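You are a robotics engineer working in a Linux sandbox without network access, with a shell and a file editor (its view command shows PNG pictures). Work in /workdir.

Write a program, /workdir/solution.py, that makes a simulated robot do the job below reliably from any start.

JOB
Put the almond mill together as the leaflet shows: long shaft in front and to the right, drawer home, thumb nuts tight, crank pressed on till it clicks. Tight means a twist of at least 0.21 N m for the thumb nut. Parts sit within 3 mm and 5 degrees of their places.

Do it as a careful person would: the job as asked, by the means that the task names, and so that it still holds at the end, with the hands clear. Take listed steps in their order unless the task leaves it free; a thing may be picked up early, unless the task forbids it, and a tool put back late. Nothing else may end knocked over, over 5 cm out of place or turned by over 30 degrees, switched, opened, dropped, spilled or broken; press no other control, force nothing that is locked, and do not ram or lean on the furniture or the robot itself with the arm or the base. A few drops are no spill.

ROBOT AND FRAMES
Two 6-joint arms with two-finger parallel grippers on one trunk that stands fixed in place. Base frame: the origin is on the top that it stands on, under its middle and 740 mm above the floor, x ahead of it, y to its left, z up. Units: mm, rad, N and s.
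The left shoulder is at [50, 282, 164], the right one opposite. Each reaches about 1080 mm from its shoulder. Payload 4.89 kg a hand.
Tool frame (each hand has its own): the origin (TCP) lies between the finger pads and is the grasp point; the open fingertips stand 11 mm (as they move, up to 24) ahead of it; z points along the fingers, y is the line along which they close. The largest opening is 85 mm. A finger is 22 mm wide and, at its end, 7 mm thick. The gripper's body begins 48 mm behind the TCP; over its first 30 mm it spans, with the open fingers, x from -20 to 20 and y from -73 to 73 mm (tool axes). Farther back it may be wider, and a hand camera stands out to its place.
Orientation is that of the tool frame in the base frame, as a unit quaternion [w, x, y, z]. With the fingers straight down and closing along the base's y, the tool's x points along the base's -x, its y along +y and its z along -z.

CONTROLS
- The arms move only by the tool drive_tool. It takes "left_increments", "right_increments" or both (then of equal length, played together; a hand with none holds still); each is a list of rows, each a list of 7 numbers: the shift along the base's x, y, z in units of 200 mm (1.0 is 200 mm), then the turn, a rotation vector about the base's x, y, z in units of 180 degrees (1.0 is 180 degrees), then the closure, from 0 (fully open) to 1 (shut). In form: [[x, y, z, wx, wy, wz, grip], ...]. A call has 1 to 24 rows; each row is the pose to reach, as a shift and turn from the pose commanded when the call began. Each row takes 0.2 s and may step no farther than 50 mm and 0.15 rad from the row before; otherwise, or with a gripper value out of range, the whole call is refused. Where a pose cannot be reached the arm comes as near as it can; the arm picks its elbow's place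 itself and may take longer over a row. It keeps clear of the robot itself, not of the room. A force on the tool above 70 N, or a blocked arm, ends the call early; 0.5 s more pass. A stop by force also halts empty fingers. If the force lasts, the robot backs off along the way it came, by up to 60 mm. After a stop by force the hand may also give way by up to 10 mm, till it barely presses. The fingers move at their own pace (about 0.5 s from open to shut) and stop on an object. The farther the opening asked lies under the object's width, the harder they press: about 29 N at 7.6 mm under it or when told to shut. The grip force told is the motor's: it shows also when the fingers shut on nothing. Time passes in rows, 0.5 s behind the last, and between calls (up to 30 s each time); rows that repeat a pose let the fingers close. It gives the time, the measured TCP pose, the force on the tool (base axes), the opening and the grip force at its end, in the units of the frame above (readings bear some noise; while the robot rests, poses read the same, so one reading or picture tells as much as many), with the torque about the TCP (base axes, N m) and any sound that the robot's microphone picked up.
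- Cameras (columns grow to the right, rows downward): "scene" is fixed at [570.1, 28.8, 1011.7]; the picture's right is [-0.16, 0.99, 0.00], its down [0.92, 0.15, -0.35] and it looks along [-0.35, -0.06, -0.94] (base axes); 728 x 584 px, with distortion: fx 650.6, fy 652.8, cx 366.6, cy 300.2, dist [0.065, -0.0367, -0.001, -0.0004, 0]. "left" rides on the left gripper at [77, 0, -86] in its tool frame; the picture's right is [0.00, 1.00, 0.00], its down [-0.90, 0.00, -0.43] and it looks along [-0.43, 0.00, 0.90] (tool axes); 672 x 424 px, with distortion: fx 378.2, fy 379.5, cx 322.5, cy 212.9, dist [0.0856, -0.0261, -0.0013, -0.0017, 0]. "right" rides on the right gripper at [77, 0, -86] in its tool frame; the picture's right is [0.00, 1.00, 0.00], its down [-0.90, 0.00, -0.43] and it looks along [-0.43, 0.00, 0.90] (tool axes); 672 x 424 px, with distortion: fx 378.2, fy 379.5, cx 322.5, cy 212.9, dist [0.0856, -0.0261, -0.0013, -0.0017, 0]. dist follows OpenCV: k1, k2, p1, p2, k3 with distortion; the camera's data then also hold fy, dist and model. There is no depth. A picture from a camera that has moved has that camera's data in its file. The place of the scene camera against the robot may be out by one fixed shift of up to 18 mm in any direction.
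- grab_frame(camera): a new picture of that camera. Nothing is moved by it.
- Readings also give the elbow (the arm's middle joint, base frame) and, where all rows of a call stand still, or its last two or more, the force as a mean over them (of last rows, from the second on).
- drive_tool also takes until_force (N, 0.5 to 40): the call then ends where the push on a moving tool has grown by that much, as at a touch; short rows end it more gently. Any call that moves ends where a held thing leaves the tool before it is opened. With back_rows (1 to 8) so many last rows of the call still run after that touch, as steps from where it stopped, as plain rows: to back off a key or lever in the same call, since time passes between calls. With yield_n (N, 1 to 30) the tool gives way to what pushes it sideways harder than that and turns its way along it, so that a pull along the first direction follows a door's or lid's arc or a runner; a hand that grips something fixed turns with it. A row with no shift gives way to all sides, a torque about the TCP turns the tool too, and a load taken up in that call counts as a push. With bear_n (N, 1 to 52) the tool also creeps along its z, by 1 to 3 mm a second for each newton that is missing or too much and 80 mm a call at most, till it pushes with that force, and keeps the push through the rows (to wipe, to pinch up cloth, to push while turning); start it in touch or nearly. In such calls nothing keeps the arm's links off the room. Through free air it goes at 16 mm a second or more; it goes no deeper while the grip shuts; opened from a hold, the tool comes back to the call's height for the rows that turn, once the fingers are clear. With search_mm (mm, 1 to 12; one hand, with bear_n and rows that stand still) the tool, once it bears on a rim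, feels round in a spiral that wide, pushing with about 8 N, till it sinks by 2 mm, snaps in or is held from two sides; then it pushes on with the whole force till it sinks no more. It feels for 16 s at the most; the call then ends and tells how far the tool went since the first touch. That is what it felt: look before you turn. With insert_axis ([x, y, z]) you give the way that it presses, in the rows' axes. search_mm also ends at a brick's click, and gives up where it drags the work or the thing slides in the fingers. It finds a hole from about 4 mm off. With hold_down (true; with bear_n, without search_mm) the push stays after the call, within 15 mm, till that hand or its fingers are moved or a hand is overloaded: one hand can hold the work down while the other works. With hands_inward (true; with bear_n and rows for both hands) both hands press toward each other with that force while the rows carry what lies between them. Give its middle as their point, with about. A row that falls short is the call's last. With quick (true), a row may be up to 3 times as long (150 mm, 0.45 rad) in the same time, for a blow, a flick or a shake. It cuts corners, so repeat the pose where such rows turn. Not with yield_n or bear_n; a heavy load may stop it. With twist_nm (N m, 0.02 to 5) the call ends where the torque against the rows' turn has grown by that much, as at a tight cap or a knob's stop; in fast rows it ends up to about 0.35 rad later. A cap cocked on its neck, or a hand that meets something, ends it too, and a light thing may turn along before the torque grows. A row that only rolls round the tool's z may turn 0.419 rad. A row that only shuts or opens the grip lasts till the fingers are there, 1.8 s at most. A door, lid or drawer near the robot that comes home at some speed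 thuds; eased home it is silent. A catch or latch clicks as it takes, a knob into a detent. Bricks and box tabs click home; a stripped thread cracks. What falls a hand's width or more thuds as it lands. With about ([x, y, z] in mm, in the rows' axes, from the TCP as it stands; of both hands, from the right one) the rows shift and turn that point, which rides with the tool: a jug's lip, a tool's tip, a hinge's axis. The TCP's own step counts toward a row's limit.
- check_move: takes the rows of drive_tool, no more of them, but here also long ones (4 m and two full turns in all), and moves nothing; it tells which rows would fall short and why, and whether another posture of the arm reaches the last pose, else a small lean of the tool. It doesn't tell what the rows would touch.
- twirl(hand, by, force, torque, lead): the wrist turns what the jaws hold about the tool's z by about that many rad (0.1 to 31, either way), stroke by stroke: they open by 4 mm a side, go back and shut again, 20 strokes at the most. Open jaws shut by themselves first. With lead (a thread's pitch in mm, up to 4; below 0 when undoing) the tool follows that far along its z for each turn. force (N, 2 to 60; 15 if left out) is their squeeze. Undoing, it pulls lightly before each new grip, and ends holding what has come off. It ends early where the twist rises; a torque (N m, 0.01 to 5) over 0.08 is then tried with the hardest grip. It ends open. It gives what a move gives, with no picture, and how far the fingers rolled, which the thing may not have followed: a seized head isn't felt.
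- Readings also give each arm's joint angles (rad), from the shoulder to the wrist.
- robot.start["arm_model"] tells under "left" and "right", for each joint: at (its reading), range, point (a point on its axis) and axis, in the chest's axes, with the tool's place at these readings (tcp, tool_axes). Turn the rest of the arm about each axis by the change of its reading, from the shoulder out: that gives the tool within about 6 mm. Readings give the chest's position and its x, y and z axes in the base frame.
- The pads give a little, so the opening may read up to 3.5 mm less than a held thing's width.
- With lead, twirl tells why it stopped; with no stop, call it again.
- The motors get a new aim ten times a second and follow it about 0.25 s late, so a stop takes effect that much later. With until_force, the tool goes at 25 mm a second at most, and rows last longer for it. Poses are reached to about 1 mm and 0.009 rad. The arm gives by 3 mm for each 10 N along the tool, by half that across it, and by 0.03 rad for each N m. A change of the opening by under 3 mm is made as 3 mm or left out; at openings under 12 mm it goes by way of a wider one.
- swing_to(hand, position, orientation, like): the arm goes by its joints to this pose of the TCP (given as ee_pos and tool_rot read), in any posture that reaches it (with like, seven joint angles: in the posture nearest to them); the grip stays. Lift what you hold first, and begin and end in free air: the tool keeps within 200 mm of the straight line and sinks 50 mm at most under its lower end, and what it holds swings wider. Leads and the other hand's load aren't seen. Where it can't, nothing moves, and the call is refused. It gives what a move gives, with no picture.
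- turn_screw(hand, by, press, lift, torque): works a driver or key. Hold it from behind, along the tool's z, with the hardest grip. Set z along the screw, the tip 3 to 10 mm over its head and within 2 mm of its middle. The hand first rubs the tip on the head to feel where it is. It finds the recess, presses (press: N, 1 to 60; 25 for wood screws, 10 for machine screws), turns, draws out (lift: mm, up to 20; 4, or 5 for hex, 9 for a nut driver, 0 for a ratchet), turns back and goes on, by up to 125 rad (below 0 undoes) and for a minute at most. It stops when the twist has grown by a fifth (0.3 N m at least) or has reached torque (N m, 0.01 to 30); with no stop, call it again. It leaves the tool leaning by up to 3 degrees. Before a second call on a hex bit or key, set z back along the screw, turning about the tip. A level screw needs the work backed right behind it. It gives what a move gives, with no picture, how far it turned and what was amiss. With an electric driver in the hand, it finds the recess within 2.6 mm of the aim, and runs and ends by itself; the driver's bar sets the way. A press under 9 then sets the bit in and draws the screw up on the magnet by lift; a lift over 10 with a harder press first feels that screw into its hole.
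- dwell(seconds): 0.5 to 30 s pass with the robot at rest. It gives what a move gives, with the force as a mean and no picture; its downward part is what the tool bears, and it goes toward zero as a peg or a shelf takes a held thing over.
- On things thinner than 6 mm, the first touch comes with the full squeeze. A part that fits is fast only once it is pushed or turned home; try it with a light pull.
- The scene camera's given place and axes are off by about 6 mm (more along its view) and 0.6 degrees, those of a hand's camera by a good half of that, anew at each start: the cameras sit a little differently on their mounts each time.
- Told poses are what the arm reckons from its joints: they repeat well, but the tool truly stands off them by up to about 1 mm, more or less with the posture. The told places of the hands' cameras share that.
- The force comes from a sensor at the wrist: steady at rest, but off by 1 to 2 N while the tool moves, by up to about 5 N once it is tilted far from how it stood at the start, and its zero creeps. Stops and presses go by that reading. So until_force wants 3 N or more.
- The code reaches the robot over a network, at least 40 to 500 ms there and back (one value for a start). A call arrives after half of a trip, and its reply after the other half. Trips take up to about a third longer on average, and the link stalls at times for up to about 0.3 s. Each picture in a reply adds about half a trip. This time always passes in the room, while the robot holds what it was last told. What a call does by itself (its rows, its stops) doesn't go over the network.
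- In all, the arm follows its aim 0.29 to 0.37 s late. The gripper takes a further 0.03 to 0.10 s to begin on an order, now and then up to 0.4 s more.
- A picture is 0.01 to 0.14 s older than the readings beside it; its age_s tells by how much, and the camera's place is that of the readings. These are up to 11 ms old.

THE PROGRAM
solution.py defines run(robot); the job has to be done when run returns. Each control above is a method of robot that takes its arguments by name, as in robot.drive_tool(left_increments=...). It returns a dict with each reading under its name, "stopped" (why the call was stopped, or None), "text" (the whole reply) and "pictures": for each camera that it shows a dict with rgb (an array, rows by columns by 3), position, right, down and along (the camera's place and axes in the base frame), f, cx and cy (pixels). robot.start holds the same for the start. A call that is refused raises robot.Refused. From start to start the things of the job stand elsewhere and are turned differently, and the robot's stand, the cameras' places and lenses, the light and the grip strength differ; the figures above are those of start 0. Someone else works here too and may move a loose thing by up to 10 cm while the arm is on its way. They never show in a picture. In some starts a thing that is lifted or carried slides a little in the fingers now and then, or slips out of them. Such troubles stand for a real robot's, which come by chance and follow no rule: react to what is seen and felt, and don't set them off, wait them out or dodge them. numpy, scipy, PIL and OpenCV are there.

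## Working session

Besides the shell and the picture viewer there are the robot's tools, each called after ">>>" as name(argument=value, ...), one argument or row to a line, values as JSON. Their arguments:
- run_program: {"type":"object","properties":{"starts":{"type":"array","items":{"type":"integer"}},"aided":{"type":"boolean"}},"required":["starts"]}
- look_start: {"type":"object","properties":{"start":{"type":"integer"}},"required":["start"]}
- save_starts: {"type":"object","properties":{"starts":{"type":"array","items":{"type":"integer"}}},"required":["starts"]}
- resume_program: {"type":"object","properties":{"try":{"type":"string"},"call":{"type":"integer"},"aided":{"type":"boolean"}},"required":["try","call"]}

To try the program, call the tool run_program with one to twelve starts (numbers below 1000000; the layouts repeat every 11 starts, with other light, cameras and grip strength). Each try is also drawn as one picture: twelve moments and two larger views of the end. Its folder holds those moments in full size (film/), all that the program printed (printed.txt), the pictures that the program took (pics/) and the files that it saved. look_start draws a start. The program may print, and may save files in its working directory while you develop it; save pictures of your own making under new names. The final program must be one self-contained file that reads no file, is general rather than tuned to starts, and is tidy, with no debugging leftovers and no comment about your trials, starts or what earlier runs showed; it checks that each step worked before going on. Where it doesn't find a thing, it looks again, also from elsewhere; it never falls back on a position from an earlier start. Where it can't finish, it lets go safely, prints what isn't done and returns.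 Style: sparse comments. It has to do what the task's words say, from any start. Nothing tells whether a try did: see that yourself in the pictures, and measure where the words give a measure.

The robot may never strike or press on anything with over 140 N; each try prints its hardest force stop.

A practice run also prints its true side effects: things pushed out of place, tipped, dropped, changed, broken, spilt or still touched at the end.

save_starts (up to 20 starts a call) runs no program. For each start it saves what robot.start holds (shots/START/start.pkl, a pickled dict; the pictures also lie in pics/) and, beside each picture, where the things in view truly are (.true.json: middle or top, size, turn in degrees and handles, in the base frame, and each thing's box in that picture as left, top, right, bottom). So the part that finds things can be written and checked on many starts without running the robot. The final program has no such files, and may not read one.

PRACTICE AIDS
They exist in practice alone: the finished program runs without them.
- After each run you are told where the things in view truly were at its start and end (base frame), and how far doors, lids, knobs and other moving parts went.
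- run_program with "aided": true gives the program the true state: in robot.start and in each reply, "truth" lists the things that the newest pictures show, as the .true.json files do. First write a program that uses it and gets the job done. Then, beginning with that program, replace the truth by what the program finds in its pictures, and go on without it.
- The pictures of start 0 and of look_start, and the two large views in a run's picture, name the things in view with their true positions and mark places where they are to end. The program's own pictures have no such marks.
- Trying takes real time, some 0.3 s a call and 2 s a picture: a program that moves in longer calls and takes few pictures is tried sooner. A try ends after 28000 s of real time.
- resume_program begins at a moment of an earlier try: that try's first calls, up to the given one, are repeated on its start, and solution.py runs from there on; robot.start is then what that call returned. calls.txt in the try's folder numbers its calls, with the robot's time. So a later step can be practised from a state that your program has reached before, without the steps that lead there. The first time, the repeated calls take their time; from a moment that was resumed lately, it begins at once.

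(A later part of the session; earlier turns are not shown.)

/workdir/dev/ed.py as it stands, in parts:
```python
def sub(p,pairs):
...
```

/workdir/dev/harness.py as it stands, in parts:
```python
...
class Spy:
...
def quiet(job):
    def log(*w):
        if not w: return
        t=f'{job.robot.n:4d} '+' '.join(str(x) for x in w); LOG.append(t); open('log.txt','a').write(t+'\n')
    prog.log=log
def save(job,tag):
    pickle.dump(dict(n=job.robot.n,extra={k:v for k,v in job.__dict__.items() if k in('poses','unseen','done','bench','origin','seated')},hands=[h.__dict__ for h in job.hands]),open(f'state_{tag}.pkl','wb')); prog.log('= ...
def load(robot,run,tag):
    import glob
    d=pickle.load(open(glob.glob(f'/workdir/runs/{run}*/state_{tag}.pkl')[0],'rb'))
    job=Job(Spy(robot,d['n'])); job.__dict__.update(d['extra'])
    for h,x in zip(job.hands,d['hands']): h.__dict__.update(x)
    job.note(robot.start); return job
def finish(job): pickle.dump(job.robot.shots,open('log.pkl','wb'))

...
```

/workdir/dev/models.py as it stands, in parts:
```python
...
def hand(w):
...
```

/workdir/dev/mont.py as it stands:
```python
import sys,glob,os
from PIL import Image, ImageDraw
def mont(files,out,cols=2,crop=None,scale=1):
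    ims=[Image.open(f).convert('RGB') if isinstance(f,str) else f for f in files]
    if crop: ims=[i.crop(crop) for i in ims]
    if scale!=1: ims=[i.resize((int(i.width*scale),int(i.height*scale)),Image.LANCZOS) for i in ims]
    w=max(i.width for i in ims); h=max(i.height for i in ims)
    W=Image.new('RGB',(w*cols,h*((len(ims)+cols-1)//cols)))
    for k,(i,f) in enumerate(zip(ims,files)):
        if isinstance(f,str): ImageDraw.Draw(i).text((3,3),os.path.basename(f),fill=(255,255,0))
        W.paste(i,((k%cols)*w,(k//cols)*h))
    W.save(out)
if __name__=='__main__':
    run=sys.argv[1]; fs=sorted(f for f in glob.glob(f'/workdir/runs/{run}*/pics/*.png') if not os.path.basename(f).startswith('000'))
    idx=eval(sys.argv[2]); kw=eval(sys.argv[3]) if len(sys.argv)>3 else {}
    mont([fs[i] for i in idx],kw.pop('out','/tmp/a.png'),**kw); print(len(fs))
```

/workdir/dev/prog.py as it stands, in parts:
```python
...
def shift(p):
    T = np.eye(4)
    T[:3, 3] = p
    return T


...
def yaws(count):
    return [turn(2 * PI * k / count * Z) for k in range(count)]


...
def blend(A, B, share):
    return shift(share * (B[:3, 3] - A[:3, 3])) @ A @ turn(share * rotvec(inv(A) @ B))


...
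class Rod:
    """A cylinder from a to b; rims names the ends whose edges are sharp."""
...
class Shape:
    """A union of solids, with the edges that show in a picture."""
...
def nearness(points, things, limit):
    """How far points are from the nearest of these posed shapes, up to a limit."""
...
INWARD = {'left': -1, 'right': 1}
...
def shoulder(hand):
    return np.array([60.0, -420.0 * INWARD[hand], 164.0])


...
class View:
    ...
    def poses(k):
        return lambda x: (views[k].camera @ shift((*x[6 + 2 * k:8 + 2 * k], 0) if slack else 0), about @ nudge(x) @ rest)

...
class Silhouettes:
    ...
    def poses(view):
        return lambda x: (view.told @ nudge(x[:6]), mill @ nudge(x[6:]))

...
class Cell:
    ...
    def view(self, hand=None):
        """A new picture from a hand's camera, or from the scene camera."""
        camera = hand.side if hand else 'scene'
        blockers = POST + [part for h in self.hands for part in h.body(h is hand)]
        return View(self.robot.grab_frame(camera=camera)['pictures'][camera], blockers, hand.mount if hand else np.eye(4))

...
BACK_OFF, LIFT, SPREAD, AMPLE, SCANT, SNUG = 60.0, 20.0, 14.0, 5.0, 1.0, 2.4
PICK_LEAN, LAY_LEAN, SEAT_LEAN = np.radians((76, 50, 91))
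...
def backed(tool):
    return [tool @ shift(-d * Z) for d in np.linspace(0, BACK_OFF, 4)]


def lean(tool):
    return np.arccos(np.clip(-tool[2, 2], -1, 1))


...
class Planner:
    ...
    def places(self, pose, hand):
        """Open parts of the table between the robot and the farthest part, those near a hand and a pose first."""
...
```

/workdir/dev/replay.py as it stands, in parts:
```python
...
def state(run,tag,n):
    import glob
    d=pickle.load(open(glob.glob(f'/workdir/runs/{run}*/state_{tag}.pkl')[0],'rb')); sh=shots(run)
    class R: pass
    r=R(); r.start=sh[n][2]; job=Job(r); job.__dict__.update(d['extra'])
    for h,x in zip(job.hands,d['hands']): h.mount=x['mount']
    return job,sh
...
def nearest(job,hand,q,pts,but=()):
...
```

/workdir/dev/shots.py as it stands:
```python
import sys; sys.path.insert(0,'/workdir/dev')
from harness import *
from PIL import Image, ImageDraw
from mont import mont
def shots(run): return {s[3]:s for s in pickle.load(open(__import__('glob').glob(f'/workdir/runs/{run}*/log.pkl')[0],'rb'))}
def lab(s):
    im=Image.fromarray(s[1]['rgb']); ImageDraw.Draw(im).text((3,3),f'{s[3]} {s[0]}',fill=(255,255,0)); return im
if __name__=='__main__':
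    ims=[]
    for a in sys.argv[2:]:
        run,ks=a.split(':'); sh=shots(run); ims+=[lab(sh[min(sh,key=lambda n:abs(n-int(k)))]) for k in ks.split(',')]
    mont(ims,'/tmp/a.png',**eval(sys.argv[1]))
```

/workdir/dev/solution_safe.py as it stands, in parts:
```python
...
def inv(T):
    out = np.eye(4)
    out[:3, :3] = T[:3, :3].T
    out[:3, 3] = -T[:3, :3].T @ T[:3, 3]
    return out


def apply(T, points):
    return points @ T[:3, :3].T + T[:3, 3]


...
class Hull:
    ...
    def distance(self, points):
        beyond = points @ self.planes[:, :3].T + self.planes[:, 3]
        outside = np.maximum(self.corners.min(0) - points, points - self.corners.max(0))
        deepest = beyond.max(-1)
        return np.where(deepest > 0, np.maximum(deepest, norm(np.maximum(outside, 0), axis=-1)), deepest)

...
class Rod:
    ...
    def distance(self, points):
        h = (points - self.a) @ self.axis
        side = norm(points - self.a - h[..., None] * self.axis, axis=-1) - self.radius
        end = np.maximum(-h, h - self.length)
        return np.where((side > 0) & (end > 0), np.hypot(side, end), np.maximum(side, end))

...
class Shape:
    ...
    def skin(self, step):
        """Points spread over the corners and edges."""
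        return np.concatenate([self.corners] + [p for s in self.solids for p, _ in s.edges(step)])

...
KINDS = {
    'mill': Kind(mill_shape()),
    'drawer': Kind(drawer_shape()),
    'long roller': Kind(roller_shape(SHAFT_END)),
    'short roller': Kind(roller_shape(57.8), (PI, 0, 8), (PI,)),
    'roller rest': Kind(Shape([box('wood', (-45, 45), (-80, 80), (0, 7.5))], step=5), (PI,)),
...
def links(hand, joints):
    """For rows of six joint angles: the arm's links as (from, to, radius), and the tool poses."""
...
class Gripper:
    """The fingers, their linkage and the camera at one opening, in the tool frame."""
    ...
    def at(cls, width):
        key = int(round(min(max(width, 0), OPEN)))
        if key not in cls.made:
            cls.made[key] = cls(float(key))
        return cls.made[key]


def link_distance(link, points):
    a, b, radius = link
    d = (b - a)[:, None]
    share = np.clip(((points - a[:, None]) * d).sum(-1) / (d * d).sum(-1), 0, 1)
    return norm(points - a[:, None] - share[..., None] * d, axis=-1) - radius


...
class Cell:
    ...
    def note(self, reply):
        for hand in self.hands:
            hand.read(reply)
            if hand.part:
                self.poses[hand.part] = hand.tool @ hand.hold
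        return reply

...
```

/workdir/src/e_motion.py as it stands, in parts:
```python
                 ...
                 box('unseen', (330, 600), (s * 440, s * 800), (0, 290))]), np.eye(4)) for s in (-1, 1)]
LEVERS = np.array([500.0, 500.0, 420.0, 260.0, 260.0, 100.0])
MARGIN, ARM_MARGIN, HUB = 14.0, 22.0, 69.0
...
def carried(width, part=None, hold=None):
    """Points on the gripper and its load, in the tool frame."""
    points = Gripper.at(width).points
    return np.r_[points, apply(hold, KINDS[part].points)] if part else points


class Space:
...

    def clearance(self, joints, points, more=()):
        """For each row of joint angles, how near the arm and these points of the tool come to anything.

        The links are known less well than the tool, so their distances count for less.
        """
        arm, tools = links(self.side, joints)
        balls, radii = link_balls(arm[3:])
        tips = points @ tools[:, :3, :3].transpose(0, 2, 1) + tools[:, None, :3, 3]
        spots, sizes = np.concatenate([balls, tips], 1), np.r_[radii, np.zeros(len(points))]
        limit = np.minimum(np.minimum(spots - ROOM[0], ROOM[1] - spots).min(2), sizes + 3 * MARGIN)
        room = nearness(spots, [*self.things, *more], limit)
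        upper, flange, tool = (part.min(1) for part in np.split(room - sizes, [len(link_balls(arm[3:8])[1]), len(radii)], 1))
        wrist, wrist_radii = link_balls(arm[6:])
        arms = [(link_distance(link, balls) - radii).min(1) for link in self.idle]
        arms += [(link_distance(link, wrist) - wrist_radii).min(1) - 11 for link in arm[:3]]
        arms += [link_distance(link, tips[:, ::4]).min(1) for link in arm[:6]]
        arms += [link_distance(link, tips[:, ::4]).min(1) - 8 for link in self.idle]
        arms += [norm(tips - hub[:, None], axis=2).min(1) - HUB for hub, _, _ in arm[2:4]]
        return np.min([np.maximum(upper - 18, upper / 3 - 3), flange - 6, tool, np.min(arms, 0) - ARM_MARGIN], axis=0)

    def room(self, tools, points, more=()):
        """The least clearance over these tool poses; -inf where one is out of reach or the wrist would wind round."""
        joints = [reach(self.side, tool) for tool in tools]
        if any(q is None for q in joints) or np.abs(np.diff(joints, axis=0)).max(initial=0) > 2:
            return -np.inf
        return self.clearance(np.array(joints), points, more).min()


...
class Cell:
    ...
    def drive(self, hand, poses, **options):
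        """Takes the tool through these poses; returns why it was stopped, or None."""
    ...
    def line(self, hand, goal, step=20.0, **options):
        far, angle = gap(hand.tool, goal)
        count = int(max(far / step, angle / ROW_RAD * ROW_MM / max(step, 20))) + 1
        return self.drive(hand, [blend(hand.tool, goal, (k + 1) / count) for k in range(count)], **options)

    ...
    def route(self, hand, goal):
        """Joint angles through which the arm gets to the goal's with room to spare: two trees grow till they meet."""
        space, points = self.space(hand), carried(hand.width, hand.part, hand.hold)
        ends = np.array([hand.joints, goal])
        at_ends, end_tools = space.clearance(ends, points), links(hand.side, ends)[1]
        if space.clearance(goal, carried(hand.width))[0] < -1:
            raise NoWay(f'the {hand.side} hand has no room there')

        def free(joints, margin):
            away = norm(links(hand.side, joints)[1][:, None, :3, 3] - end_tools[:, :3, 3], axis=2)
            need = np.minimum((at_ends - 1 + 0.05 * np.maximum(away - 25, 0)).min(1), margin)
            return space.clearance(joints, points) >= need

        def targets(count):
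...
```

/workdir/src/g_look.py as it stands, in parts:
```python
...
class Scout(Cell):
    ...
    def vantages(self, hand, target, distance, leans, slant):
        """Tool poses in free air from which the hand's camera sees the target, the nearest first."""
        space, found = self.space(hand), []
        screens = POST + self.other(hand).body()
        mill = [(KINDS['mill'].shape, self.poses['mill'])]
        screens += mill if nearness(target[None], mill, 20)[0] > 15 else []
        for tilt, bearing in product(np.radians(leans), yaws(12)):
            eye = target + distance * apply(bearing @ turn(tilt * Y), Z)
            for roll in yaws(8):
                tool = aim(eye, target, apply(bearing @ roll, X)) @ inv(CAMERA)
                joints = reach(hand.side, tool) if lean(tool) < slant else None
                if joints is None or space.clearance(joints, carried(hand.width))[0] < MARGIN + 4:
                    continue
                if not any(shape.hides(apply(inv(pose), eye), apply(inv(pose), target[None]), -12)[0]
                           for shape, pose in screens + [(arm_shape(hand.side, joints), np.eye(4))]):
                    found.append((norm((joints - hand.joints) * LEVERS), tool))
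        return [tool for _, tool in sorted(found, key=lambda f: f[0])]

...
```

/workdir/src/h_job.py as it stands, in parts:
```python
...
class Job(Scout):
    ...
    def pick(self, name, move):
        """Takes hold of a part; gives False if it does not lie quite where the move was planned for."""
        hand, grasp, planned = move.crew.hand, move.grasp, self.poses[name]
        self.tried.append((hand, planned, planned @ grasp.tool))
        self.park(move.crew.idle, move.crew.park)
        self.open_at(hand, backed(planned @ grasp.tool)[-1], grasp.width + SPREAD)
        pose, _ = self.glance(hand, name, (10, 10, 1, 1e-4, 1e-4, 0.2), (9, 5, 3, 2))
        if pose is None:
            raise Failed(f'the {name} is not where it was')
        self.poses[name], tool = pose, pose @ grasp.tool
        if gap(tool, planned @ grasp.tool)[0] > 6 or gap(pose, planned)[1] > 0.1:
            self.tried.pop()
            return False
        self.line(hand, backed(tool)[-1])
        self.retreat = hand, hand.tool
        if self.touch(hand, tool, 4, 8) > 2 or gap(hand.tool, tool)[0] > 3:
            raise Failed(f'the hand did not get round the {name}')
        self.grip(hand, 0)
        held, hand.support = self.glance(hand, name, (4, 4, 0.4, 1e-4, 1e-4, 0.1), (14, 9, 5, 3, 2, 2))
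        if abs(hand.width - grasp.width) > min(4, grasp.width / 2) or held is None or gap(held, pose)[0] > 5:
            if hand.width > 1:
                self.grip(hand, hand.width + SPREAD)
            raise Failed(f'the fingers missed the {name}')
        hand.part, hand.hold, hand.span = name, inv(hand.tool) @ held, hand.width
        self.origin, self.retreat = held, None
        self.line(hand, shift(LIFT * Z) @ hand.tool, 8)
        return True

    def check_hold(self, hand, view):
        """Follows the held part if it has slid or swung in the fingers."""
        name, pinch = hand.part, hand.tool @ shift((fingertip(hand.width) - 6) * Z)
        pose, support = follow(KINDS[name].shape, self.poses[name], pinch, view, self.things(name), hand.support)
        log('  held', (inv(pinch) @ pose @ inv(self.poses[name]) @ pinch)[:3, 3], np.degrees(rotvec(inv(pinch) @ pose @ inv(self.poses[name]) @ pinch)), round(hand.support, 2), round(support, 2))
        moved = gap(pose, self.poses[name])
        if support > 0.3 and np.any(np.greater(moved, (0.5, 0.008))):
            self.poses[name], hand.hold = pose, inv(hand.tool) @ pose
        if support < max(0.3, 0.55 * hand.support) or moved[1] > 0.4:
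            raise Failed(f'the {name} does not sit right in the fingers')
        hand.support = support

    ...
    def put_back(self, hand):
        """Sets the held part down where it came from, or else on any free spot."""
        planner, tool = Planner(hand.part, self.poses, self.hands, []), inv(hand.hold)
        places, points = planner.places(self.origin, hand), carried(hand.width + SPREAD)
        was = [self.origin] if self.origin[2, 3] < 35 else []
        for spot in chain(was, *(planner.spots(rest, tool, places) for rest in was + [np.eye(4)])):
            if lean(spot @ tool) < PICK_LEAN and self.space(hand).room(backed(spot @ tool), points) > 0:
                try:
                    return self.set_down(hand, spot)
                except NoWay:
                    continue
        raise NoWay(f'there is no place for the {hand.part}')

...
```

```bash
cd /workdir && cat > /tmp/e.py <<'EOF'
import sys; sys.path.insert(0,'dev')
from ed import sub
sub('e_motion.py',[
("LEVERS = ","COLLARS = [(Shape([Rod('unseen', 28 * Z, 88 * Z, 100)]), shift(shoulder(side) * (1, 1, 0))) for side in INWARD]\nLEVERS = "),
("    def clearance(self, joints, points, more=()):\n        \"\"\"For each row of joint angles, how near the arm and these points of the tool come to anything.",
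 "    def clearances(self, joints, points, more=()):\n        \"\"\"For each row of joint angles, how near the arm and these points of the tool come to things, and to the arms."),
("        return np.min([np.maximum(upper - 18, upper / 3 - 3), flange - 6, tool, np.min(arms, 0) - ARM_MARGIN], axis=0)\n",
 "        things = [np.maximum(upper - 18, upper / 3 - 3), flange - 6, tool, nearness(tips, COLLARS, 3 * MARGIN).min(1)]\n"
 "        return np.array([np.min(things, 0), np.min(arms, 0) - ARM_MARGIN])\n"),
("        return self.clearance(np.array(joints), points, more).min()","        return self.clearances(np.array(joints), points, more).min()"),
("space.clearance(ends, points), links","space.clearances(ends, points), links"),
("space.clearance(goal, carried(hand.width))[0] < -1","space.clearances(goal, carried(hand.width)).min() < -1"),
("            need = np.minimum((at_ends - 1 + 0.05 * np.maximum(away - 25, 0)).min(1), margin)\n            return space.clearance(joints, points) >= need\n",
 "            need = np.minimum((at_ends[:, None] - 1 + 0.05 * np.maximum(away - 25, 0)).min(2), margin)\n            return np.all(space.clearances(joints, points) >= need, axis=0)\n"),
])
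sub('g_look.py',[("space.clearance(joints, carried(hand.width))[0] < MARGIN + 4","space.clearances(joints, carried(hand.width)).min() < MARGIN + 4")])
sub('h_job.py',[
("        self.line(hand, shift(LIFT * Z) @ hand.tool, 8)\n        return True\n",
'''        self.lift(hand)
        return True

    def lift(self, hand):
        """Raises the held part off the table; if it has no room above, it is drawn aside at half the height."""
        space, points = self.space(hand), carried(hand.width, hand.part, hand.hold)
        low, offsets = shift(LIFT / 2 * Z) @ hand.tool, [LIFT / 2 * Z] + [1.5 * LIFT * yaw[:3, 0] for yaw in yaws(12)]
        ways = [[shift(offset / 2) @ low, shift(offset) @ low] for offset in offsets]
        way = ways[0] if space.room(ways[0], points) > 0 else max(ways, key=lambda way: space.room(way, points))
        log(*(('lift aside', (way[-1] - low)[:3, 3]) if way is not ways[0] else ()))
        self.drive(hand, [blend(hand.tool, low, 0.5), low] + way)
'''),
("0.55 * hand.support","0.68 * hand.support"),
("""        places, points = planner.places(self.origin, hand), carried(hand.width + SPREAD)
""","""        places, space = planner.places(self.origin, hand), self.space(hand)
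        empty, loaded = carried(hand.width + SPREAD), carried(hand.width, hand.part, hand.hold)
"""),
("""            if lean(spot @ tool) < PICK_LEAN and self.space(hand).room(backed(spot @ tool), points) > 0:
""","""            over = [shift(height * Z) @ spot @ tool for height in (LIFT, 2 * LIFT)]
            if lean(spot @ tool) < PICK_LEAN and space.room(backed(spot @ tool), empty) > 0 and space.room(over, loaded) > 0:
"""),
])
EOF
python3 /tmp/e.py && python3 dev/build.py && grep -n "clearance(" src/*.py dev/*.py | grep -v "^dev/prog\|solution_safe" | head; cat > solution.py <<'EOF'
import sys; sys.path.insert(0,'/workdir/dev')
from harness import *
def run(robot):
    job=load(robot,'033_start44','survey'); quiet(job); h=job.hands[1]; h.closure=1-17.4/85
    print(h.tool[:3,3],h.width,h.force)
    print(robot.start.get('text'))
EOF
sed -n 28,38p runs/033_start44/calls.txt; sed -n 236,242p runs/033_start35/calls.txt
```

```text
dev/exp_drop.py:16:                    if q is None or job.space(hand).clearance(q,carried(85,hand.part,hand.hold))[0]<15: continue
28 98.2 s grab_frame
29 102.5 s drive_tool
30 103.8 s drive_tool
31 107.7 s drive_tool
32 107.7 s grab_frame
33 108.8 s drive_tool
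34 112.7 s drive_tool
35 115.8 s drive_tool
36 120.4 s drive_tool
37 120.5 s grab_frame
38 124.6 s drive_tool
236 566.2 s drive_tool
237 567.7 s drive_tool
238 568.1 s grab_frame
239 569.6 s drive_tool
240 574.0 s drive_tool
241 577.5 s drive_tool
242 582.1 s drive_tool
```

>>> resume_program(
  try="033_start44",
  call=34,
)

```text
start 44: the program ran to its end; ended at 113 s after 0 calls; force stops 0; side effects: am drawer is still touched; picture: runs/040_start44/film.png
truly, at the start (base frame, mm): flour drawer middle [267.0, -94.0, 21.0], turned 100.0 degrees; short shaft roller middle [34.0, 247.0, 30.0], turned 153.0 degrees; long shaft roller middle [119.0, 228.0, 30.0], turned 167.0 degrees; mill hopper middle [61.0, -168.0, 28.0], turned 105.0 degrees; hopper lid middle [314.0, -273.0, 17.0], turned 142.0 degrees; thumb nut middle [320.0, 62.0, 9.0], turned 126.0 degrees; thumb nut middle [285.0, 195.0, 9.0], turned 103.0 degrees; mill crank middle [259.0, 302.0, 9.0], turned -179.0 degrees
truly, at the end (base frame, mm): flour drawer middle [268.0, -93.0, 23.0], turned 100.0 degrees; short shaft roller middle [34.0, 247.0, 30.0], turned 153.0 degrees; long shaft roller middle [119.0, 228.0, 30.0], turned 167.0 degrees; mill hopper middle [61.0, -168.0, 28.0], turned 105.0 degrees; hopper lid middle [314.0, -273.0, 17.0], turned 142.0 degrees; thumb nut middle [320.0, 62.0, 9.0], turned 126.0 degrees; thumb nut middle [285.0, 195.0, 9.0], turned 103.0 degrees; mill crank middle [259.0, 302.0, 9.0], turned -179.0 degrees; roller rest middle [71.0, 227.0, 7.0], turned 62.0 degrees
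[ 309.9 -101.8   54.8] 17.3 [ 1.7 -1.   7.5]
time_s: 112.7
left_ee_pos: [330.1, 310.1, 329.8]
left_tool_rot: [-0.003, -0.001, 1.0, 0.001]
left_contact_force: [-0.9, -0.5, -0.3]
left_wrist_torque: [0.05, -0.14, -0.01]
left_gripper_width: 85.1
left_finger_force: 0.0
left_joint angles: [-0.089, -0.567, 0.0, 2.011, 1.44, 1.573, -0.087]
left_elbow: [-166.9, 392.9, 521.9]
right_ee_pos: [309.9, -101.8, 54.8]
right_tool_rot: [0.002, 0.643, 0.766, 0.004]
right_contact_force: [1.7, -1.0, 7.5]
right_wrist_torque: [0.06, -0.08, -0.03]
right_gripper_width: 17.3
right_finger_force: 0.7
right_joint angles: [0.567, 0.044, 0.0, 2.368, 2.423, 1.571, 1.963]
right_elbow: [71.9, -403.9, 589.1]
right joints allow a turn about the tool's z of: [1.047, -4.887]
chest position: [-0.1, -0.1, 163.9]
chest axes: [[1.0, 0.0, 0.0001], [0.0, 1.0, 0.0], [-0.0001, 0.0, 1.0]]
```

```bash
cd /workdir && cp dev/solution_safe.py solution.py; for d in runs/033_start*; do s=${d##*start}; python3 - <<EOF
import json,glob
t=json.load(open(glob.glob('/workdir/shots/%d/pics/*scene*.true.json'%($s%11))[0]))
t=t if isinstance(t,list) else t.get('things',t)
d=[x for x in t if 'drawer' in str(x)][0]
print($s,{k:d[k] for k in d if k in('middle','turn','turned','turn_deg')},[l.strip()[5:] for l in open('$d/log.txt') if 'search drawer' in l or 'spot drawer' in l])
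EOF
done; sed -n 214,330p src/d_vision.py
```

```text
34 {} ['arch drawer (array([ 98.94, 170.35,   0.  ]), -90) 0.77', 'ot drawer [ 89.49 168.09  21.57] 3 (array([153.75, 236.37,  20.7 ]), 0, 0.0) 0.71', 'ot drawer [153.75 236.37  20.7 ] 3 (array([154.52, 236.09,  20.7 ]), 0, -0.0) 0.76']
35 {} ['arch drawer (array([ 44.04, 131.18,   0.  ]), -98) 0.78']
36 {} ['arch drawer (array([305.83, -79.58,   0.  ]), 80) 0.78']
37 {} ['arch drawer (array([ 54.12, 134.47,   0.  ]), -59) 0.82']
38 {} ['arch drawer (array([241.87, 123.23,  -0.  ]), -14) 0.76']
39 {} ['arch drawer (array([ 43.6 , 126.85,  -0.  ]), -93) 0.78']
40 {} ['arch drawer (array([ 69.52, 148.11,  -0.  ]), -58) 0.81']
41 {} ['arch drawer (array([118.8 , 136.55,   0.  ]), -80) 0.79']
42 {} ['arch drawer (array([ 58.11, 172.85,  -0.  ]), -93) 0.77']
43 {} ['arch drawer (array([ 72.35, 128.51,   0.  ]), -67) 0.7']
44 {} ['arch drawer (array([257.53, -95.98,   0.  ]), -80) 0.78', 'ot drawer [247.08 -97.37  20.89] 3 (array([266.43, -94.01,  20.7 ]), 0, 0.0) 0.74', 'ot drawer [266.62 -94.56  20.78] 3 (array([266.9 , -94.13,  20.71]), 0, -0.2) 0.72', 'ot drawer [266.9  -94.13  20.71] 3 (array([266.96, -94.14,  20.88]), 0, 0.1) 0.69']
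def colour_search(rest, views, things, area, count):
    """The likeliest poses of a thing in one of its rests by its colours alone, with their scores."""
    extent = norm(rest.around, axis=1).max()
    cell = CELL * (3 if extent > 200 else 1)
    pad = int(extent / cell) + 3
    xs, ys = (np.arange(low - pad * cell, high + pad * cell, cell) for low, high in area)
    grid = np.stack(np.meshgrid(xs, ys, [0], indexing='ij'), -1)[:, :, 0]
    masks = [v.unblocked(things) for v in views]
    stacks = [np.dstack([m * v.stuffs()[s] for s in rest.faces] + [m]) for v, m in zip(views, masks)]
    planes = {}

    def plane(height):
        level = round(height / (2 * cell))
        if level not in planes:
            total = sum(lookup(s, v.project(grid + level * 2 * cell * Z)) for v, s in zip(views, stacks))
            planes[level] = np.moveaxis(total[..., :-1] / (total[..., -1:] + 0.3), -1, 0).copy()
        return planes[level]

    def mean(points, channel, yaw):
        total = 0
        for x, y, z in apply(turn(yaw * Z), points):
            i, j = pad + round(x / cell), pad + round(y / cell)
            total = total + plane(z)[channel, i:i + len(xs) - 2 * pad, j:j + len(ys) - 2 * pad]
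        return total / len(points)

    def rate(yaw):
        main, *others = (mean(points, channel, yaw) for channel, points in enumerate(rest.faces.values()))
        return (main - 0.6 * mean(rest.around, 0, yaw)) * (0.4 + 0.6 * others[0] if others else 1)

    angles = np.arange(0, max(rest.period - 0.01, 0.01), PI / 24)
    score = np.array([rate(yaw) for yaw in angles])
    peaks = np.argwhere((score == maximum_filter(score, 5, mode=('wrap', 'nearest', 'nearest'))) & (score > 0.1))
    peaks = sorted(map(tuple, peaks), key=lambda p: -score[p])[:count]
    return [(shift((xs[pad + i], ys[pad + j], 0)) @ turn(angles[k] * Z) @ rest.pose, score[k, i, j]) for k, i, j in peaks]


def search(shape, rest, views, things, area):
    """The best pose of a thing in one of its rests, and its edge support."""
    best, support, score = None, 0, 0
    for guess, colour in colour_search(rest, views, things, area, 5):
        if colour > max(0.7 * score, 0.2):
            pose, share = fit(shape, guess, views, things, slack=SLACK)
            if colour * share > score * support:
                best, support, score = pose, share, colour
    return best, support


class Silhouettes:
    """Lays a thing's silhouette on the pixels that have its colours and belong to no known thing."""

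    def __init__(self, kind, views, things):
        self.shape, self.views, self.things, self.gains = kind.shape, views, things, []
        for view in views:
            like = [view.stuffs()[stuff] * (1 - view.cover(things, ALIKE[stuff])) for stuff in kind.rests[0].faces]
            gain = 2 * np.max(like, axis=0) - 1
            self.gains.append(view.unblocked([]) * np.where(gain < 0, 0.3 + 0.7 * view.unblocked(things), 1) * gain)

    def gain(self, pose):
        return sum(gain[view.cover([(self.shape, pose)]) > 0].sum() for view, gain in zip(self.views, self.gains))

    def centred(self, middle, rotation):
        return shift(middle) @ rotation @ shift(-self.shape.middle)

    def climb(self, pose, sizes, freedoms=range(6)):
        best = self.gain(pose)
        for size, k, sign in product(sizes, freedoms, (1, -1)):
            step = sign * size * np.eye(6)[k] * np.repeat((self.shape.radius / 2, 1), 3)
            while True:
                trial = self.centred(apply(pose, self.shape.middle) + step[:3], turn(step[3:]) @ turn(rotvec(pose)))
                if (score := self.gain(trial)) <= best:
                    break
                pose, best = trial, score
        return pose

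    def best(self, poses, count):
        return sorted(poses, key=lambda pose: -self.gain(pose))[:count]

    def middles(self, area, count):
        """The places, on the table or on other things, where the colours stand out most."""
        cell = self.shape.radius / 5
        grid = np.stack(np.meshgrid(*(np.arange(low, high, cell) for low, high in (*area, (cell, 230))), indexing='ij'), -1)
        total = sum(lookup(gain, view.project(grid.reshape(len(grid), -1, 3))) for view, gain in zip(self.views, self.gains))
        total = np.maximum(total.reshape(grid.shape[:3]), 0) ** 2
        total = gaussian_filter(total, 1.3) - gaussian_filter(total, 5)
        peaks = (total == maximum_filter(total, 5)) & (total > 0.05)
        places = grid[peaks][np.argsort(-total[peaks])]
        return places[np.abs(above(places, self.things)) < self.shape.radius][:count]


def search_mill(views):
    """The mill is too tall and hollow for a view from above, so it is found by its silhouette."""
    kind, level = KINDS['mill'], (0, 1, 5)
    shades = Silhouettes(kind, views, [])
    rough = [shades.climb(shades.centred(apply(pose, kind.shape.middle), yaw), (0.17,), level)
             for pose, _ in colour_search(kind.rests[0], views, [], AREA, 1) for yaw in yaws(12)]
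    fits = [fit(kind.shape, shades.climb(pose, (0.1, 0.05, 0.025), level), views, []) for pose in shades.best(rough, 3)]
    return max(fits, key=lambda f: f[1], default=(None, 0))


def search_fallen(kind, views, things, area, guesses):
    """The best pose of a thing that may lie any way up and on other things, and its edge support."""
    found = [search(kind.shape, rest, views, things, area) for rest in kind.rests]
    if max(support for _, support in found) < 0.75:
        shades = Silhouettes(kind, views, things)
        ways = [yaw @ turn(tilt * axis) for yaw in yaws(12) for axis in (X, Y) for tilt in np.arange(-2, 3) * PI / 4]
        poses = [shades.centred(middle, way) for middle in shades.middles(area, 3) for way in ways]
        for count, sizes in ((30, (0.3,)), (12, (0.2, 0.1))):
            poses = [shades.climb(pose, sizes) for pose in shades.best(poses, count)]

        def settle(guess):
            pose, support = fit(kind.shape, guess, views, things, TUMBLED, (9, 5, 4, 3, 2, 2), slack=SLACK)
            lies = -4 < above(apply(pose, kind.points), things).min() < 8 and shades.gain(pose) > 0
            return (pose, 0.85 * support) if lies else (None, 0)

        found += [settle(guess) for guess in poses + guesses + [pose for pose, _ in found if pose is not None]]
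        best = max(found, key=lambda f: f[1])[0]
        found += [] if best is None else [settle(best @ turn(PI * Z))]
```

```bash
cd /workdir && sed -n 1,198p src/d_vision.py
```

```text
# ---------------------------------------------------------------- vision

CELL = 3.0
AREA = ((-60, 420), (-400, 400))
ALIKE = {stuff: group for group in (('red',), ('wood', 'brass'), ('steel', 'stone', 'black', 'paper')) for stuff in group}


def ramp(value, low, high):
    return np.clip((value - low) / (high - low), 0, 1)


def lookup(image, pixels, how=cv2.INTER_LINEAR, border=cv2.BORDER_CONSTANT):
    pixels = pixels.astype(np.float32)
    return cv2.remap(image, pixels[..., 0], pixels[..., 1], how, borderMode=border)


class View:
    """One picture, its camera, and the parts of the robot that may block it."""

    def __init__(self, picture, blockers, mount=np.eye(4)):
        self.rgb = np.asarray(picture['rgb'])
        self.focal = np.array([picture['f'], picture.get('fy', picture['f'])])
        self.centre = np.array([picture['cx'], picture['cy']])
        self.lens = np.array(picture.get('dist', np.zeros(5)), float)
        self.told = frame(picture['position'], picture['right'], picture['down'], picture['along'])
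        self.camera = self.told @ mount
        self.blockers = [(s, pose) for s, pose in blockers if s.distance(apply(inv(pose), self.told[None, :3, 3]))[0] > 10]
        self.smooth = cv2.GaussianBlur(self.rgb.astype(np.float32), (0, 0), 0.7)
        g = np.log(self.smooth + 20)
        self.tones = np.dstack([g.mean(2), 2 * (g[..., 0] - g[..., 2]), 2 * (g[..., 0] - g[..., 1])])
        self.stuff = None

    def pixel(self, points):
        """Pixels of points given in the camera's frame."""
        xy = np.clip(points[..., :2] / np.maximum(points[..., 2:], 1), -2, 2)
        x, y = xy[..., 0], xy[..., 1]
        r = np.minimum(x * x + y * y, 2)
        k1, k2, p1, p2, k3 = self.lens
        d = 1 + r * (k1 + r * (k2 + r * k3))
        bent = [x * d + 2 * p1 * x * y + p2 * (r + 2 * x * x), y * d + p1 * (r + 2 * y * y) + 2 * p2 * x * y]
        return np.stack(bent, -1) * self.focal + self.centre

    def project(self, points):
        return self.pixel(apply(inv(self.camera), points))

    def inside(self, pixels):
        return np.all((pixels > 3) & (pixels < np.array(self.rgb.shape[1::-1]) - 4), axis=-1)

    def cover(self, things, stuffs=None):
        """A mask of the pixels that these things cover, or their solids of some stuffs."""
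        mask = np.zeros(self.rgb.shape[:2], np.uint8)
        for shape, pose in things:
            corners = apply(inv(self.camera) @ pose, shape.corners)
            pixels, first = self.pixel(corners).round().astype(np.int32), 0
            for solid in shape.solids:
                own = slice(first, first + len(solid.corners))
                ahead, first = pixels[own][corners[own, 2] > 15], own.stop
                if len(ahead) > 2 and (stuffs is None or solid.stuff in stuffs):
                    cv2.fillConvexPoly(mask, cv2.convexHull(ahead), 1)
        return mask

    def unblocked(self, things):
        return 1 - cv2.dilate(self.cover(self.blockers + things), np.ones((3, 3), np.uint8)).astype(np.float32)

    def stuffs(self):
        """How much each pixel looks like each material, judged against the colour of the table."""
        if self.stuff is None:
            g = np.log(self.smooth + 6)
            spots = self.project(np.array(list(product(range(-20, 360, 8), range(-400, 400, 8), [0])), float))
            u, v = spots[self.inside(spots)].astype(int).T
            table = g[v, u][self.unblocked([])[v, u] > 0]
            table = table if len(table) > 20 else g.reshape(-1, 3)
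            blue = table[:, 2] - table[:, 0]
            g = g - np.median(table[blue >= np.percentile(blue, 65)], axis=0)
            light, warm, yellow = g.mean(2), g[..., 0] - g[..., 2], g[..., 1] - g[..., 2]
            grain = np.sqrt(cv2.GaussianBlur((light - cv2.GaussianBlur(light, (0, 0), 2)) ** 2, (0, 0), 2.5))
            red = ramp(warm - 2 * np.maximum(yellow, 0.12), 0.05, 0.25)
            grey = ramp(warm, 0.04, 0.12) * ramp(warm, 0.5, 0.35)
            self.stuff = {'red': red,
                          'wood': ramp(yellow, 0.24, 0.36) * ramp(yellow, 0.95, 0.7) * (1 - red),
                          'brass': ramp(yellow, 0.55, 0.8),
                          'steel': grey * ramp(light, -1.3, -0.8),
                          'stone': grey * ramp(grain, 0.03, 0.055),
                          'black': ramp(warm, 0.5, 0.35) * ramp(light, -0.45, -0.8),
                          'paper': ramp(warm, 0.1, 0.2) * ramp(yellow, 0.35, 0.25) * ramp(light, -0.7, -0.3)}
        return self.stuff

    def edges_near(self, pixels, normals, span):
        """Offset along each normal, and strength, of the likeliest edge within span pixels."""
        steps = np.arange(-span - 1, span + 1.01, 0.5)
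        line = pixels[:, None] + steps[:, None] * normals[:, None]
        along = normals[:, None, ::-1] * (1, -1)
        profile = np.mean([lookup(self.tones, line + k * along, cv2.INTER_CUBIC, cv2.BORDER_REPLICATE)
                           for k in (-1.5, 0, 1.5)], axis=0)
        slope = norm(profile[:, 2:] - profile[:, :-2], axis=2)
        before, here, after, steps = slope[:, :-2], slope[:, 1:-1], slope[:, 2:], steps[2:-2]
        peak = (here >= before) & (here > after)
        best = np.arange(len(pixels)), np.argmax(peak * np.sqrt(here) * np.exp(-(steps / span) ** 2), axis=1)
        fine = 0.25 * (before - after)[best] / np.minimum((before - 2 * here + after)[best], -1e-6)
        return (steps[best[1]] + fine) * peak[best], (here * peak)[best]

    def snap(self, pixels, normals, weight, span):
        """The shift of up to span pixels that lays an outline best on the picture's edges."""
        shifts = np.array(list(product(np.arange(-span, span + 1), repeat=2)))
        some = slice(None, None, len(pixels) // 150 + 1)
        spots, normals = pixels[some, None] + shifts, normals[some, None]
        slope = norm(lookup(self.tones, spots + normals) - lookup(self.tones, spots - normals), axis=2)
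        score = weight[some] @ (slope / (slope + 0.15))
        return shifts[np.argmax(score * np.exp(-0.1 * (shifts ** 2).sum(1) / span ** 2))]

    def shows(self, shape, pose, things):
        match = self.match(shape, self.camera, pose, self.blockers + things, 2)
        return match is not None and len(match[0]) > 24

    def match(self, shape, camera, pose, others, span):
        """Pairs the visible outline of a shape with edges: points, normals, pixels found, weights."""
        eye = apply(inv(pose), camera[:3, 3])
        points, along = shape.outline(eye)
        seen = inv(camera) @ pose
        keep = self.inside(self.pixel(apply(seen, points))) & (apply(seen, points)[:, 2] > 20)
        points, along = points[keep], along[keep]
        keep = ~shape.hides(eye, points)
        for other, where in others:
            T = inv(where) @ pose
            keep[keep] = ~other.hides(apply(T, eye), apply(T, points[keep]), slack=-1.0)
        points, along = points[keep], along[keep]
        if len(points) < 8:
            return None
        pixels = self.pixel(apply(seen, points))
        tangents = self.pixel(apply(seen, points + 0.1 * along)) - pixels
        normals = unit(tangents)[:, ::-1] * (-1, 1)
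        length = norm(tangents, axis=1)
        weight = ramp(length, 0, 0.5 * length.max())
        if span > 4:
            pixels = pixels + self.snap(pixels, normals, weight, span)
        offset, strength = self.edges_near(pixels, normals, min(span, 4))
        return points, normals, pixels + offset[:, None] * normals, weight * ramp(strength, 0.015, 0.1)


def align(sights, spread, spans=(9, 5, 3, 2), start=None):
    """Fits parameters x, each within about its spread of 0, so that shapes lie on the pictures' edges.

    A sight is (view, shape, poses, others), where poses(x) gives the poses of camera and shape.
    Returns x and, for each sight, how many outline points are in view and how many lie on an edge.
    """
    spread = np.array(spread, float)
    x = np.zeros(len(spread)) if start is None else np.array(start, float)
    for span in spans:
        found = [view.match(shape, *poses(x), others, span) for view, shape, poses, others in sights]
        if not any(found):
            return x, np.zeros((len(sights), 2))

        def misses(x):
            out = []
            for (view, _, poses, _), m in zip(sights, found):
                if m:
                    camera, pose = poses(x)
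                    out.append(((view.pixel(apply(inv(camera) @ pose, m[0])) - m[2]) * m[1]).sum(1))
            return np.concatenate(out)

        weight = np.concatenate([m[3] * min(1, 80 / len(m[3])) for m in found if m])
        miss = misses(x)
        slope = np.array([(misses(x + 1e-3 * step) - miss) * 1e3 for step in np.diag(spread)]).T
        change = np.zeros(len(x))
        for _ in range(10):
            w = weight / (1 + ((miss + slope @ change) / (0.25 * span)) ** 2)
            change = -np.linalg.solve(slope.T @ (slope * w[:, None]) + np.eye(len(x)), slope.T @ (w * miss) + x / spread)
        x = x + change * spread
    close = np.abs(miss + slope @ change) < 1.0
    counts, at = [], 0
    for m in found:
        n = len(m[3]) if m else 0
        counts.append((n, (close[at:at + n] * ramp(m[3], 0, 0.4)).sum() if m else 0))
        at += n
    return x, np.array(counts, float)


SLACK = 0.6
RESTING, TUMBLED = (15, 15, 0.01, 1e-4, 1e-4, 0.3), (6, 6, 6, 0.3, 0.3, 0.3)


def fit(shape, guess, views, things, spread=RESTING, spans=(9, 5, 3, 2), axes=np.eye(4), slack=0.0, pivot=None):
    """Refines a pose, with its spread given along the axes of some frame; each camera may be off by some slack.

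    Returns the pose and the share of its visible outline that lies on edges.
    """
    about = axes.copy()
    about[:3, 3] = apply(guess, shape.middle) if pivot is None else pivot
    rest = inv(about) @ guess

    def poses(k):
        return lambda x: (views[k].camera @ shift((*x[6 + 2 * k:8 + 2 * k], 0) if slack else 0), about @ nudge(x) @ rest)

    sights = [(view, shape, poses(k), view.blockers + things) for k, view in enumerate(views)]
    x, counts = align(sights, np.r_[spread, [slack] * (2 * len(views) if slack else 0)], spans)
    return about @ nudge(x) @ rest, counts[:, 1].sum() / (counts[:, 0].sum() + 8)
```

```bash
cd /workdir && sed -n 330,360p src/d_vision.py; OMP_NUM_THREADS=1 python3 - <<'EOF'
import sys; sys.path.insert(0,'/workdir/dev')
from shots import *
sh=shots('033_start44'); ks=[k for k in sh if k<=33]; print([(k,sh[k][0]) for k in ks])
mont([lab(sh[k]) for k in ks if sh[k][0]!='scene'][:12],'/tmp/a.png',cols=3,scale=0.7)
EOF
```

```text
        found += [] if best is None else [settle(best @ turn(PI * Z))]
    return max(found, key=lambda f: f[1])


def search_leaflet(mill, views):
    """The leaflet stands behind the mill and faces the same way."""
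    area = [(c - 200, c + 200) for c in apply(mill, 280 * Y)[:2]]
    found = colour_search(KINDS['leaflet'].rests[0], views, [(KINDS['mill'].shape, mill)], area, 20)
    return next((pose for pose, score in found if score > 0.4 and gap(pose, mill)[1] < 0.5), None)


def long_shaft(roller, views, things):
    """The support for a long shaft at the right end of a roller."""
    if above(apply(roller, LONG_END.corners), things).min() < -3:
        return 0
    return fit(LONG_END, roller, views, things, (1.5, 1.5, 0.7, 1e-4, 1e-4, 0.03), (4, 3, 2), slack=SLACK)[1]


def calibrate(views, tool, mill):
    """A hand camera's true mount and the mill's pose, from pictures of the mill; tool is the pose at the last one."""
    def poses(view):
        return lambda x: (view.told @ nudge(x[:6]), mill @ nudge(x[6:]))

    sights = [(view, KINDS['mill'].shape, poses(view), view.blockers) for view in views]
    spread = (2.5, 2.5, 5, 0.006, 0.006, 0.006, 10, 10, 0.1, 1e-4, 1e-4, 0.1)
    x = align(sights, spread, (20, 12, 8, 6, 4, 3, 2, 2))[0]
    mount, last = nudge(x[:6]), views[-1]
    offset = align([(last, OPEN_PADS, lambda d: (last.told @ shift(d) @ mount, tool), [])], (1, 1, 1), (8, 5, 3, 2))[0]
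    return shift(offset) @ mount, mill @ nudge(x[6:])


[(3, 'left'), (4, 'right'), (7, 'left'), (8, 'right'), (9, 'scene'), (12, 'left'), (14, 'left'), (17, 'left'), (20, 'right'), (22, 'right'), (25, 'right'), (28, 'left'), (32, 'right')]
```

View /tmp/a.png

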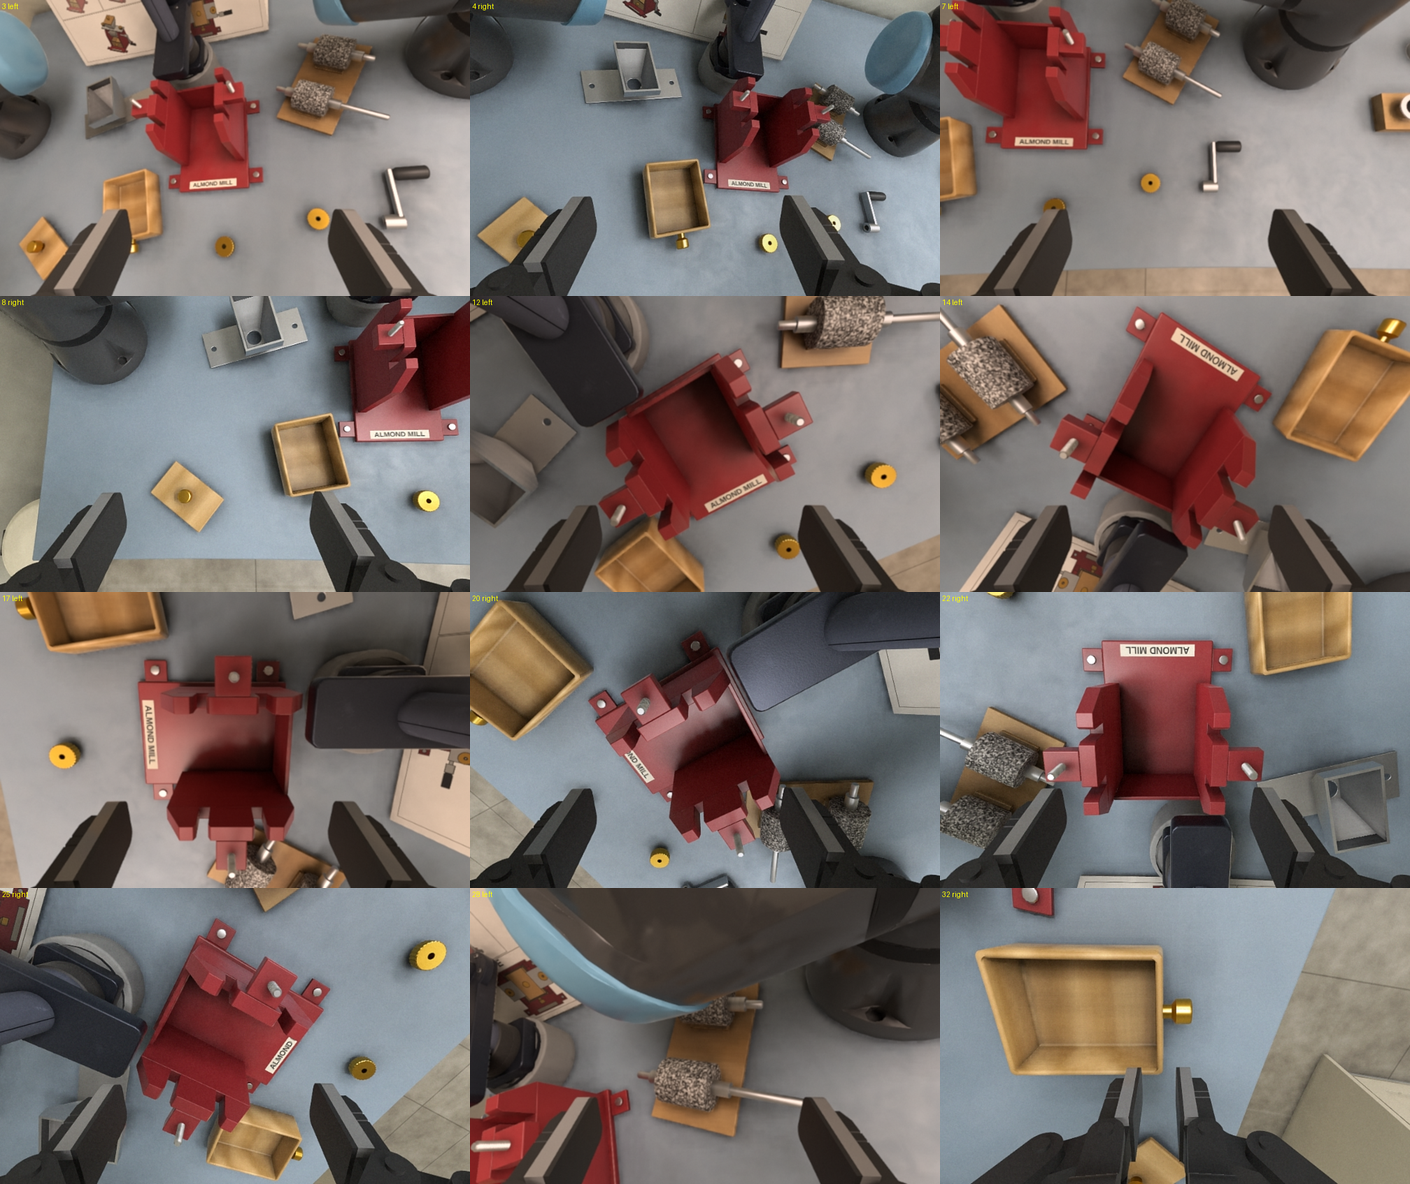

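```bash
cd /workdir && cat > solution.py <<'EOF'
import sys; sys.path.insert(0,'/workdir/dev')
from harness import *
def run(robot):
    job=load(robot,'033_start35','first_nut'); quiet(job); h=job.hands[1]
    print(h.tool[:3,3],h.width,h.force,job.poses['second nut'][:3,3])
    print({k:v for k,v in robot.start.items() if k in('stopped',)})
    job.view(h); finish(job)
EOF
sed -n 100,112p runs/033_start35/log.txt
```

```text
 235 check first nut [-0.31 -0.36 -0.  ] [-2.21 -2.66  0.  ] 0.75
 235 == state first_nut call 235 t 552.4
 235 plan second nut right [330. 310. 330.] room 5.0 lean 15 15
 238 glance second nut 41.6 [ 0.86  0.92 -0.31] 0.0 0.58
 240 PRINT Trying again: the hand did not get round the second nut.
 248 spot second nut [174.87 -89.29   7.99] 3 (array([174.45, -90.31,   8.3 ]), 0, 0.0) 0.79
 248 plan second nut right [330. 310. 330.] room 5.0 lean 30 30
 251 glance second nut 41.6 [-0.81 -0.04  0.5 ] 0.0 0.74
 255 glance second nut 27.9 [-0.39  0.17  0.02] 2.5 0.68
 259   held (array([-0.58, -0.66,  2.13]), array([-0.43,  1.1 , -0.26]), 0.7) (array([-0.42, -0.75,  2.35]), array([-0.25,  2.06, -0.12]), 0.72)
 259   mill [ 0.31 -0.22  0.44] 0.81
 261   held (array([-0.  ,  0.02,  0.72]), array([0.06, 0.57, 0.03]), 0.58) (array([-2.59, -0.03, -1.03]), array([ -0.05, -11.21,  -0.16]), 0.62)
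 261   mill [0.12 0.06 0.17] 0.81
```

>>> resume_program(
  try="033_start35",
  call=240,
)

```text
start 35: the program ran to its end; ended at 575 s after 1 calls; force stops 0; side effects: am hopper is still touched; picture: runs/041_start35/film.png
truly, at the start (base frame, mm): flour drawer middle [34.0, 133.0, 21.0], turned -97.0 degrees; short shaft roller middle [322.0, -226.0, 30.0], turned 6.0 degrees; long shaft roller middle [241.0, -257.0, 30.0], turned 21.0 degrees; mill hopper middle [288.0, 217.0, 28.0], turned -125.0 degrees; hopper lid middle [128.0, 292.0, 17.0], turned 161.0 degrees; thumb nut middle [173.0, -90.0, 9.0], turned -73.0 degrees; thumb nut middle [3.0, -131.0, 9.0], turned -32.0 degrees; mill crank middle [60.0, -288.0, 9.0], turned -28.0 degrees; leaflet middle [502.0, 28.0, 133.0], turned -85.0 degrees; roller rest middle [281.0, -230.0, 7.0], turned -85.0 degrees
truly, at the end (base frame, mm): flour drawer middle [205.0, 11.0, 29.0], turned -90.0 degrees; short shaft roller middle [238.0, 10.0, 98.0], turned -1.0 degrees; long shaft roller middle [192.0, -13.0, 98.0], turned 1.0 degrees; mill hopper middle [216.0, 9.0, 153.0], turned 90.0 degrees; hopper lid middle [128.0, 292.0, 17.0], turned 161.0 degrees; thumb nut middle [173.0, -90.0, 9.0], turned -73.0 degrees; thumb nut middle [215.0, 78.0, 137.0], turned -149.0 degrees; mill crank middle [60.0, -288.0, 9.0], turned -28.0 degrees; roller rest middle [281.0, -230.0, 7.0], turned -85.0 degrees; leaflet middle [502.0, 28.0, 133.0], turned -85.0 degrees; round nozzle middle [175.0, -524.0, 22.0], turned -90.0 degrees
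[170.6 -93.6  36.1] 41.6 [-0.9 -0.6  0.7] [174.01 -90.21  -0.  ]
{'stopped': "stopped in row 16 (right hand): the force on the tool changed by as much as was asked; the commanded pose now lies on the row's line, as far along as the tool got"}
```

```bash
cd /workdir && cp dev/solution_safe.py solution.py; cat > /tmp/t.py <<'EOF'
import sys; sys.path.insert(0,'/workdir/dev')
from replay import *
import glob
job,_=state('033_start35','first_nut',238)
s=pickle.load(open(glob.glob('/workdir/runs/041*/log.pkl')[0],'rb'))[0]
job.note(s[2]); h=job.hands[1]; print(h.tool,h.joints)
print(nearest(job,h,h.joints,Gripper.at(h.width).whole.skin(3),('second nut',)))
H=job.poses['hopper']; P=apply(inv(h.tool)@H,KINDS['hopper'].shape.skin(2))
d=Gripper.at(h.width).whole.distance(P); print('hopper pts in tool',P[np.argsort(d)[:40:4]],np.sort(d)[:40:4])
arm,_=links('right',h.joints); W=apply(H,KINDS['hopper'].shape.skin(2))
for k,l in enumerate(arm): 
    dd=link_distance(l,W[None])[0]; print(k,dd.min().round(1),P[dd.argmin()])
Image.fromarray(s[1]['rgb']).save('/tmp/a.png')
EOF
OMP_NUM_THREADS=1 python3 /tmp/t.py; ls runs/041*/film
```

```text
[[ -0.68  -0.71   0.19 170.6 ]
 [ -0.68   0.71   0.18 -93.6 ]
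 [ -0.26  -0.    -0.97  36.1 ]
 [  0.     0.     0.     1.  ]] [ 0.86 -0.07  2.71  2.9   1.59  0.07]
[(8.8, 'tool[-20. -12. -52.]', 'long roller'), (9.8, 'tool[ 8. 27. 22.]', 'mill'), (13.8, 'link8', 'hopper')]
hopper pts in tool [[-48.75   5.09 -78.59]
 [-49.54   5.09 -81.49]
 [-50.8    7.22 -78.04]
 [-52.17   8.64 -77.67]
 [-54.34   0.13 -80.18]
 [-55.71  -1.28 -79.81]
 [-57.08  -2.7  -79.44]
 [-58.45  -4.12 -79.06]
 [-58.41  14.31 -79.09]
 [-59.78  15.73 -78.72]] [11.02 11.8  13.31 14.88 16.34 17.72 19.14 20.6  22.14 23.81]
0 308.2 [-48.75   5.09 -78.59]
1 306.8 [-48.75   5.09 -78.59]
2 286.1 [-49.54   5.09 -81.49]
3 302.2 [-49.54   5.09 -81.49]
4 512.6 [ -89.22   53.17 -125.48]
5 210.8 [-49.54   5.09 -81.49]
6 176.4 [-49.54   5.09 -81.49]
7 113.0 [ -89.22   53.17 -125.48]
8 13.8 [-49.54   5.09 -81.49]
00_0s.png
01_24s.png
02_57s.png
03_88s.png
04_122s.png
05_158s.png
06_189s.png
07_241s.png
08_304s.png
09_384s.png
10_475s.png
11_575s.png
```

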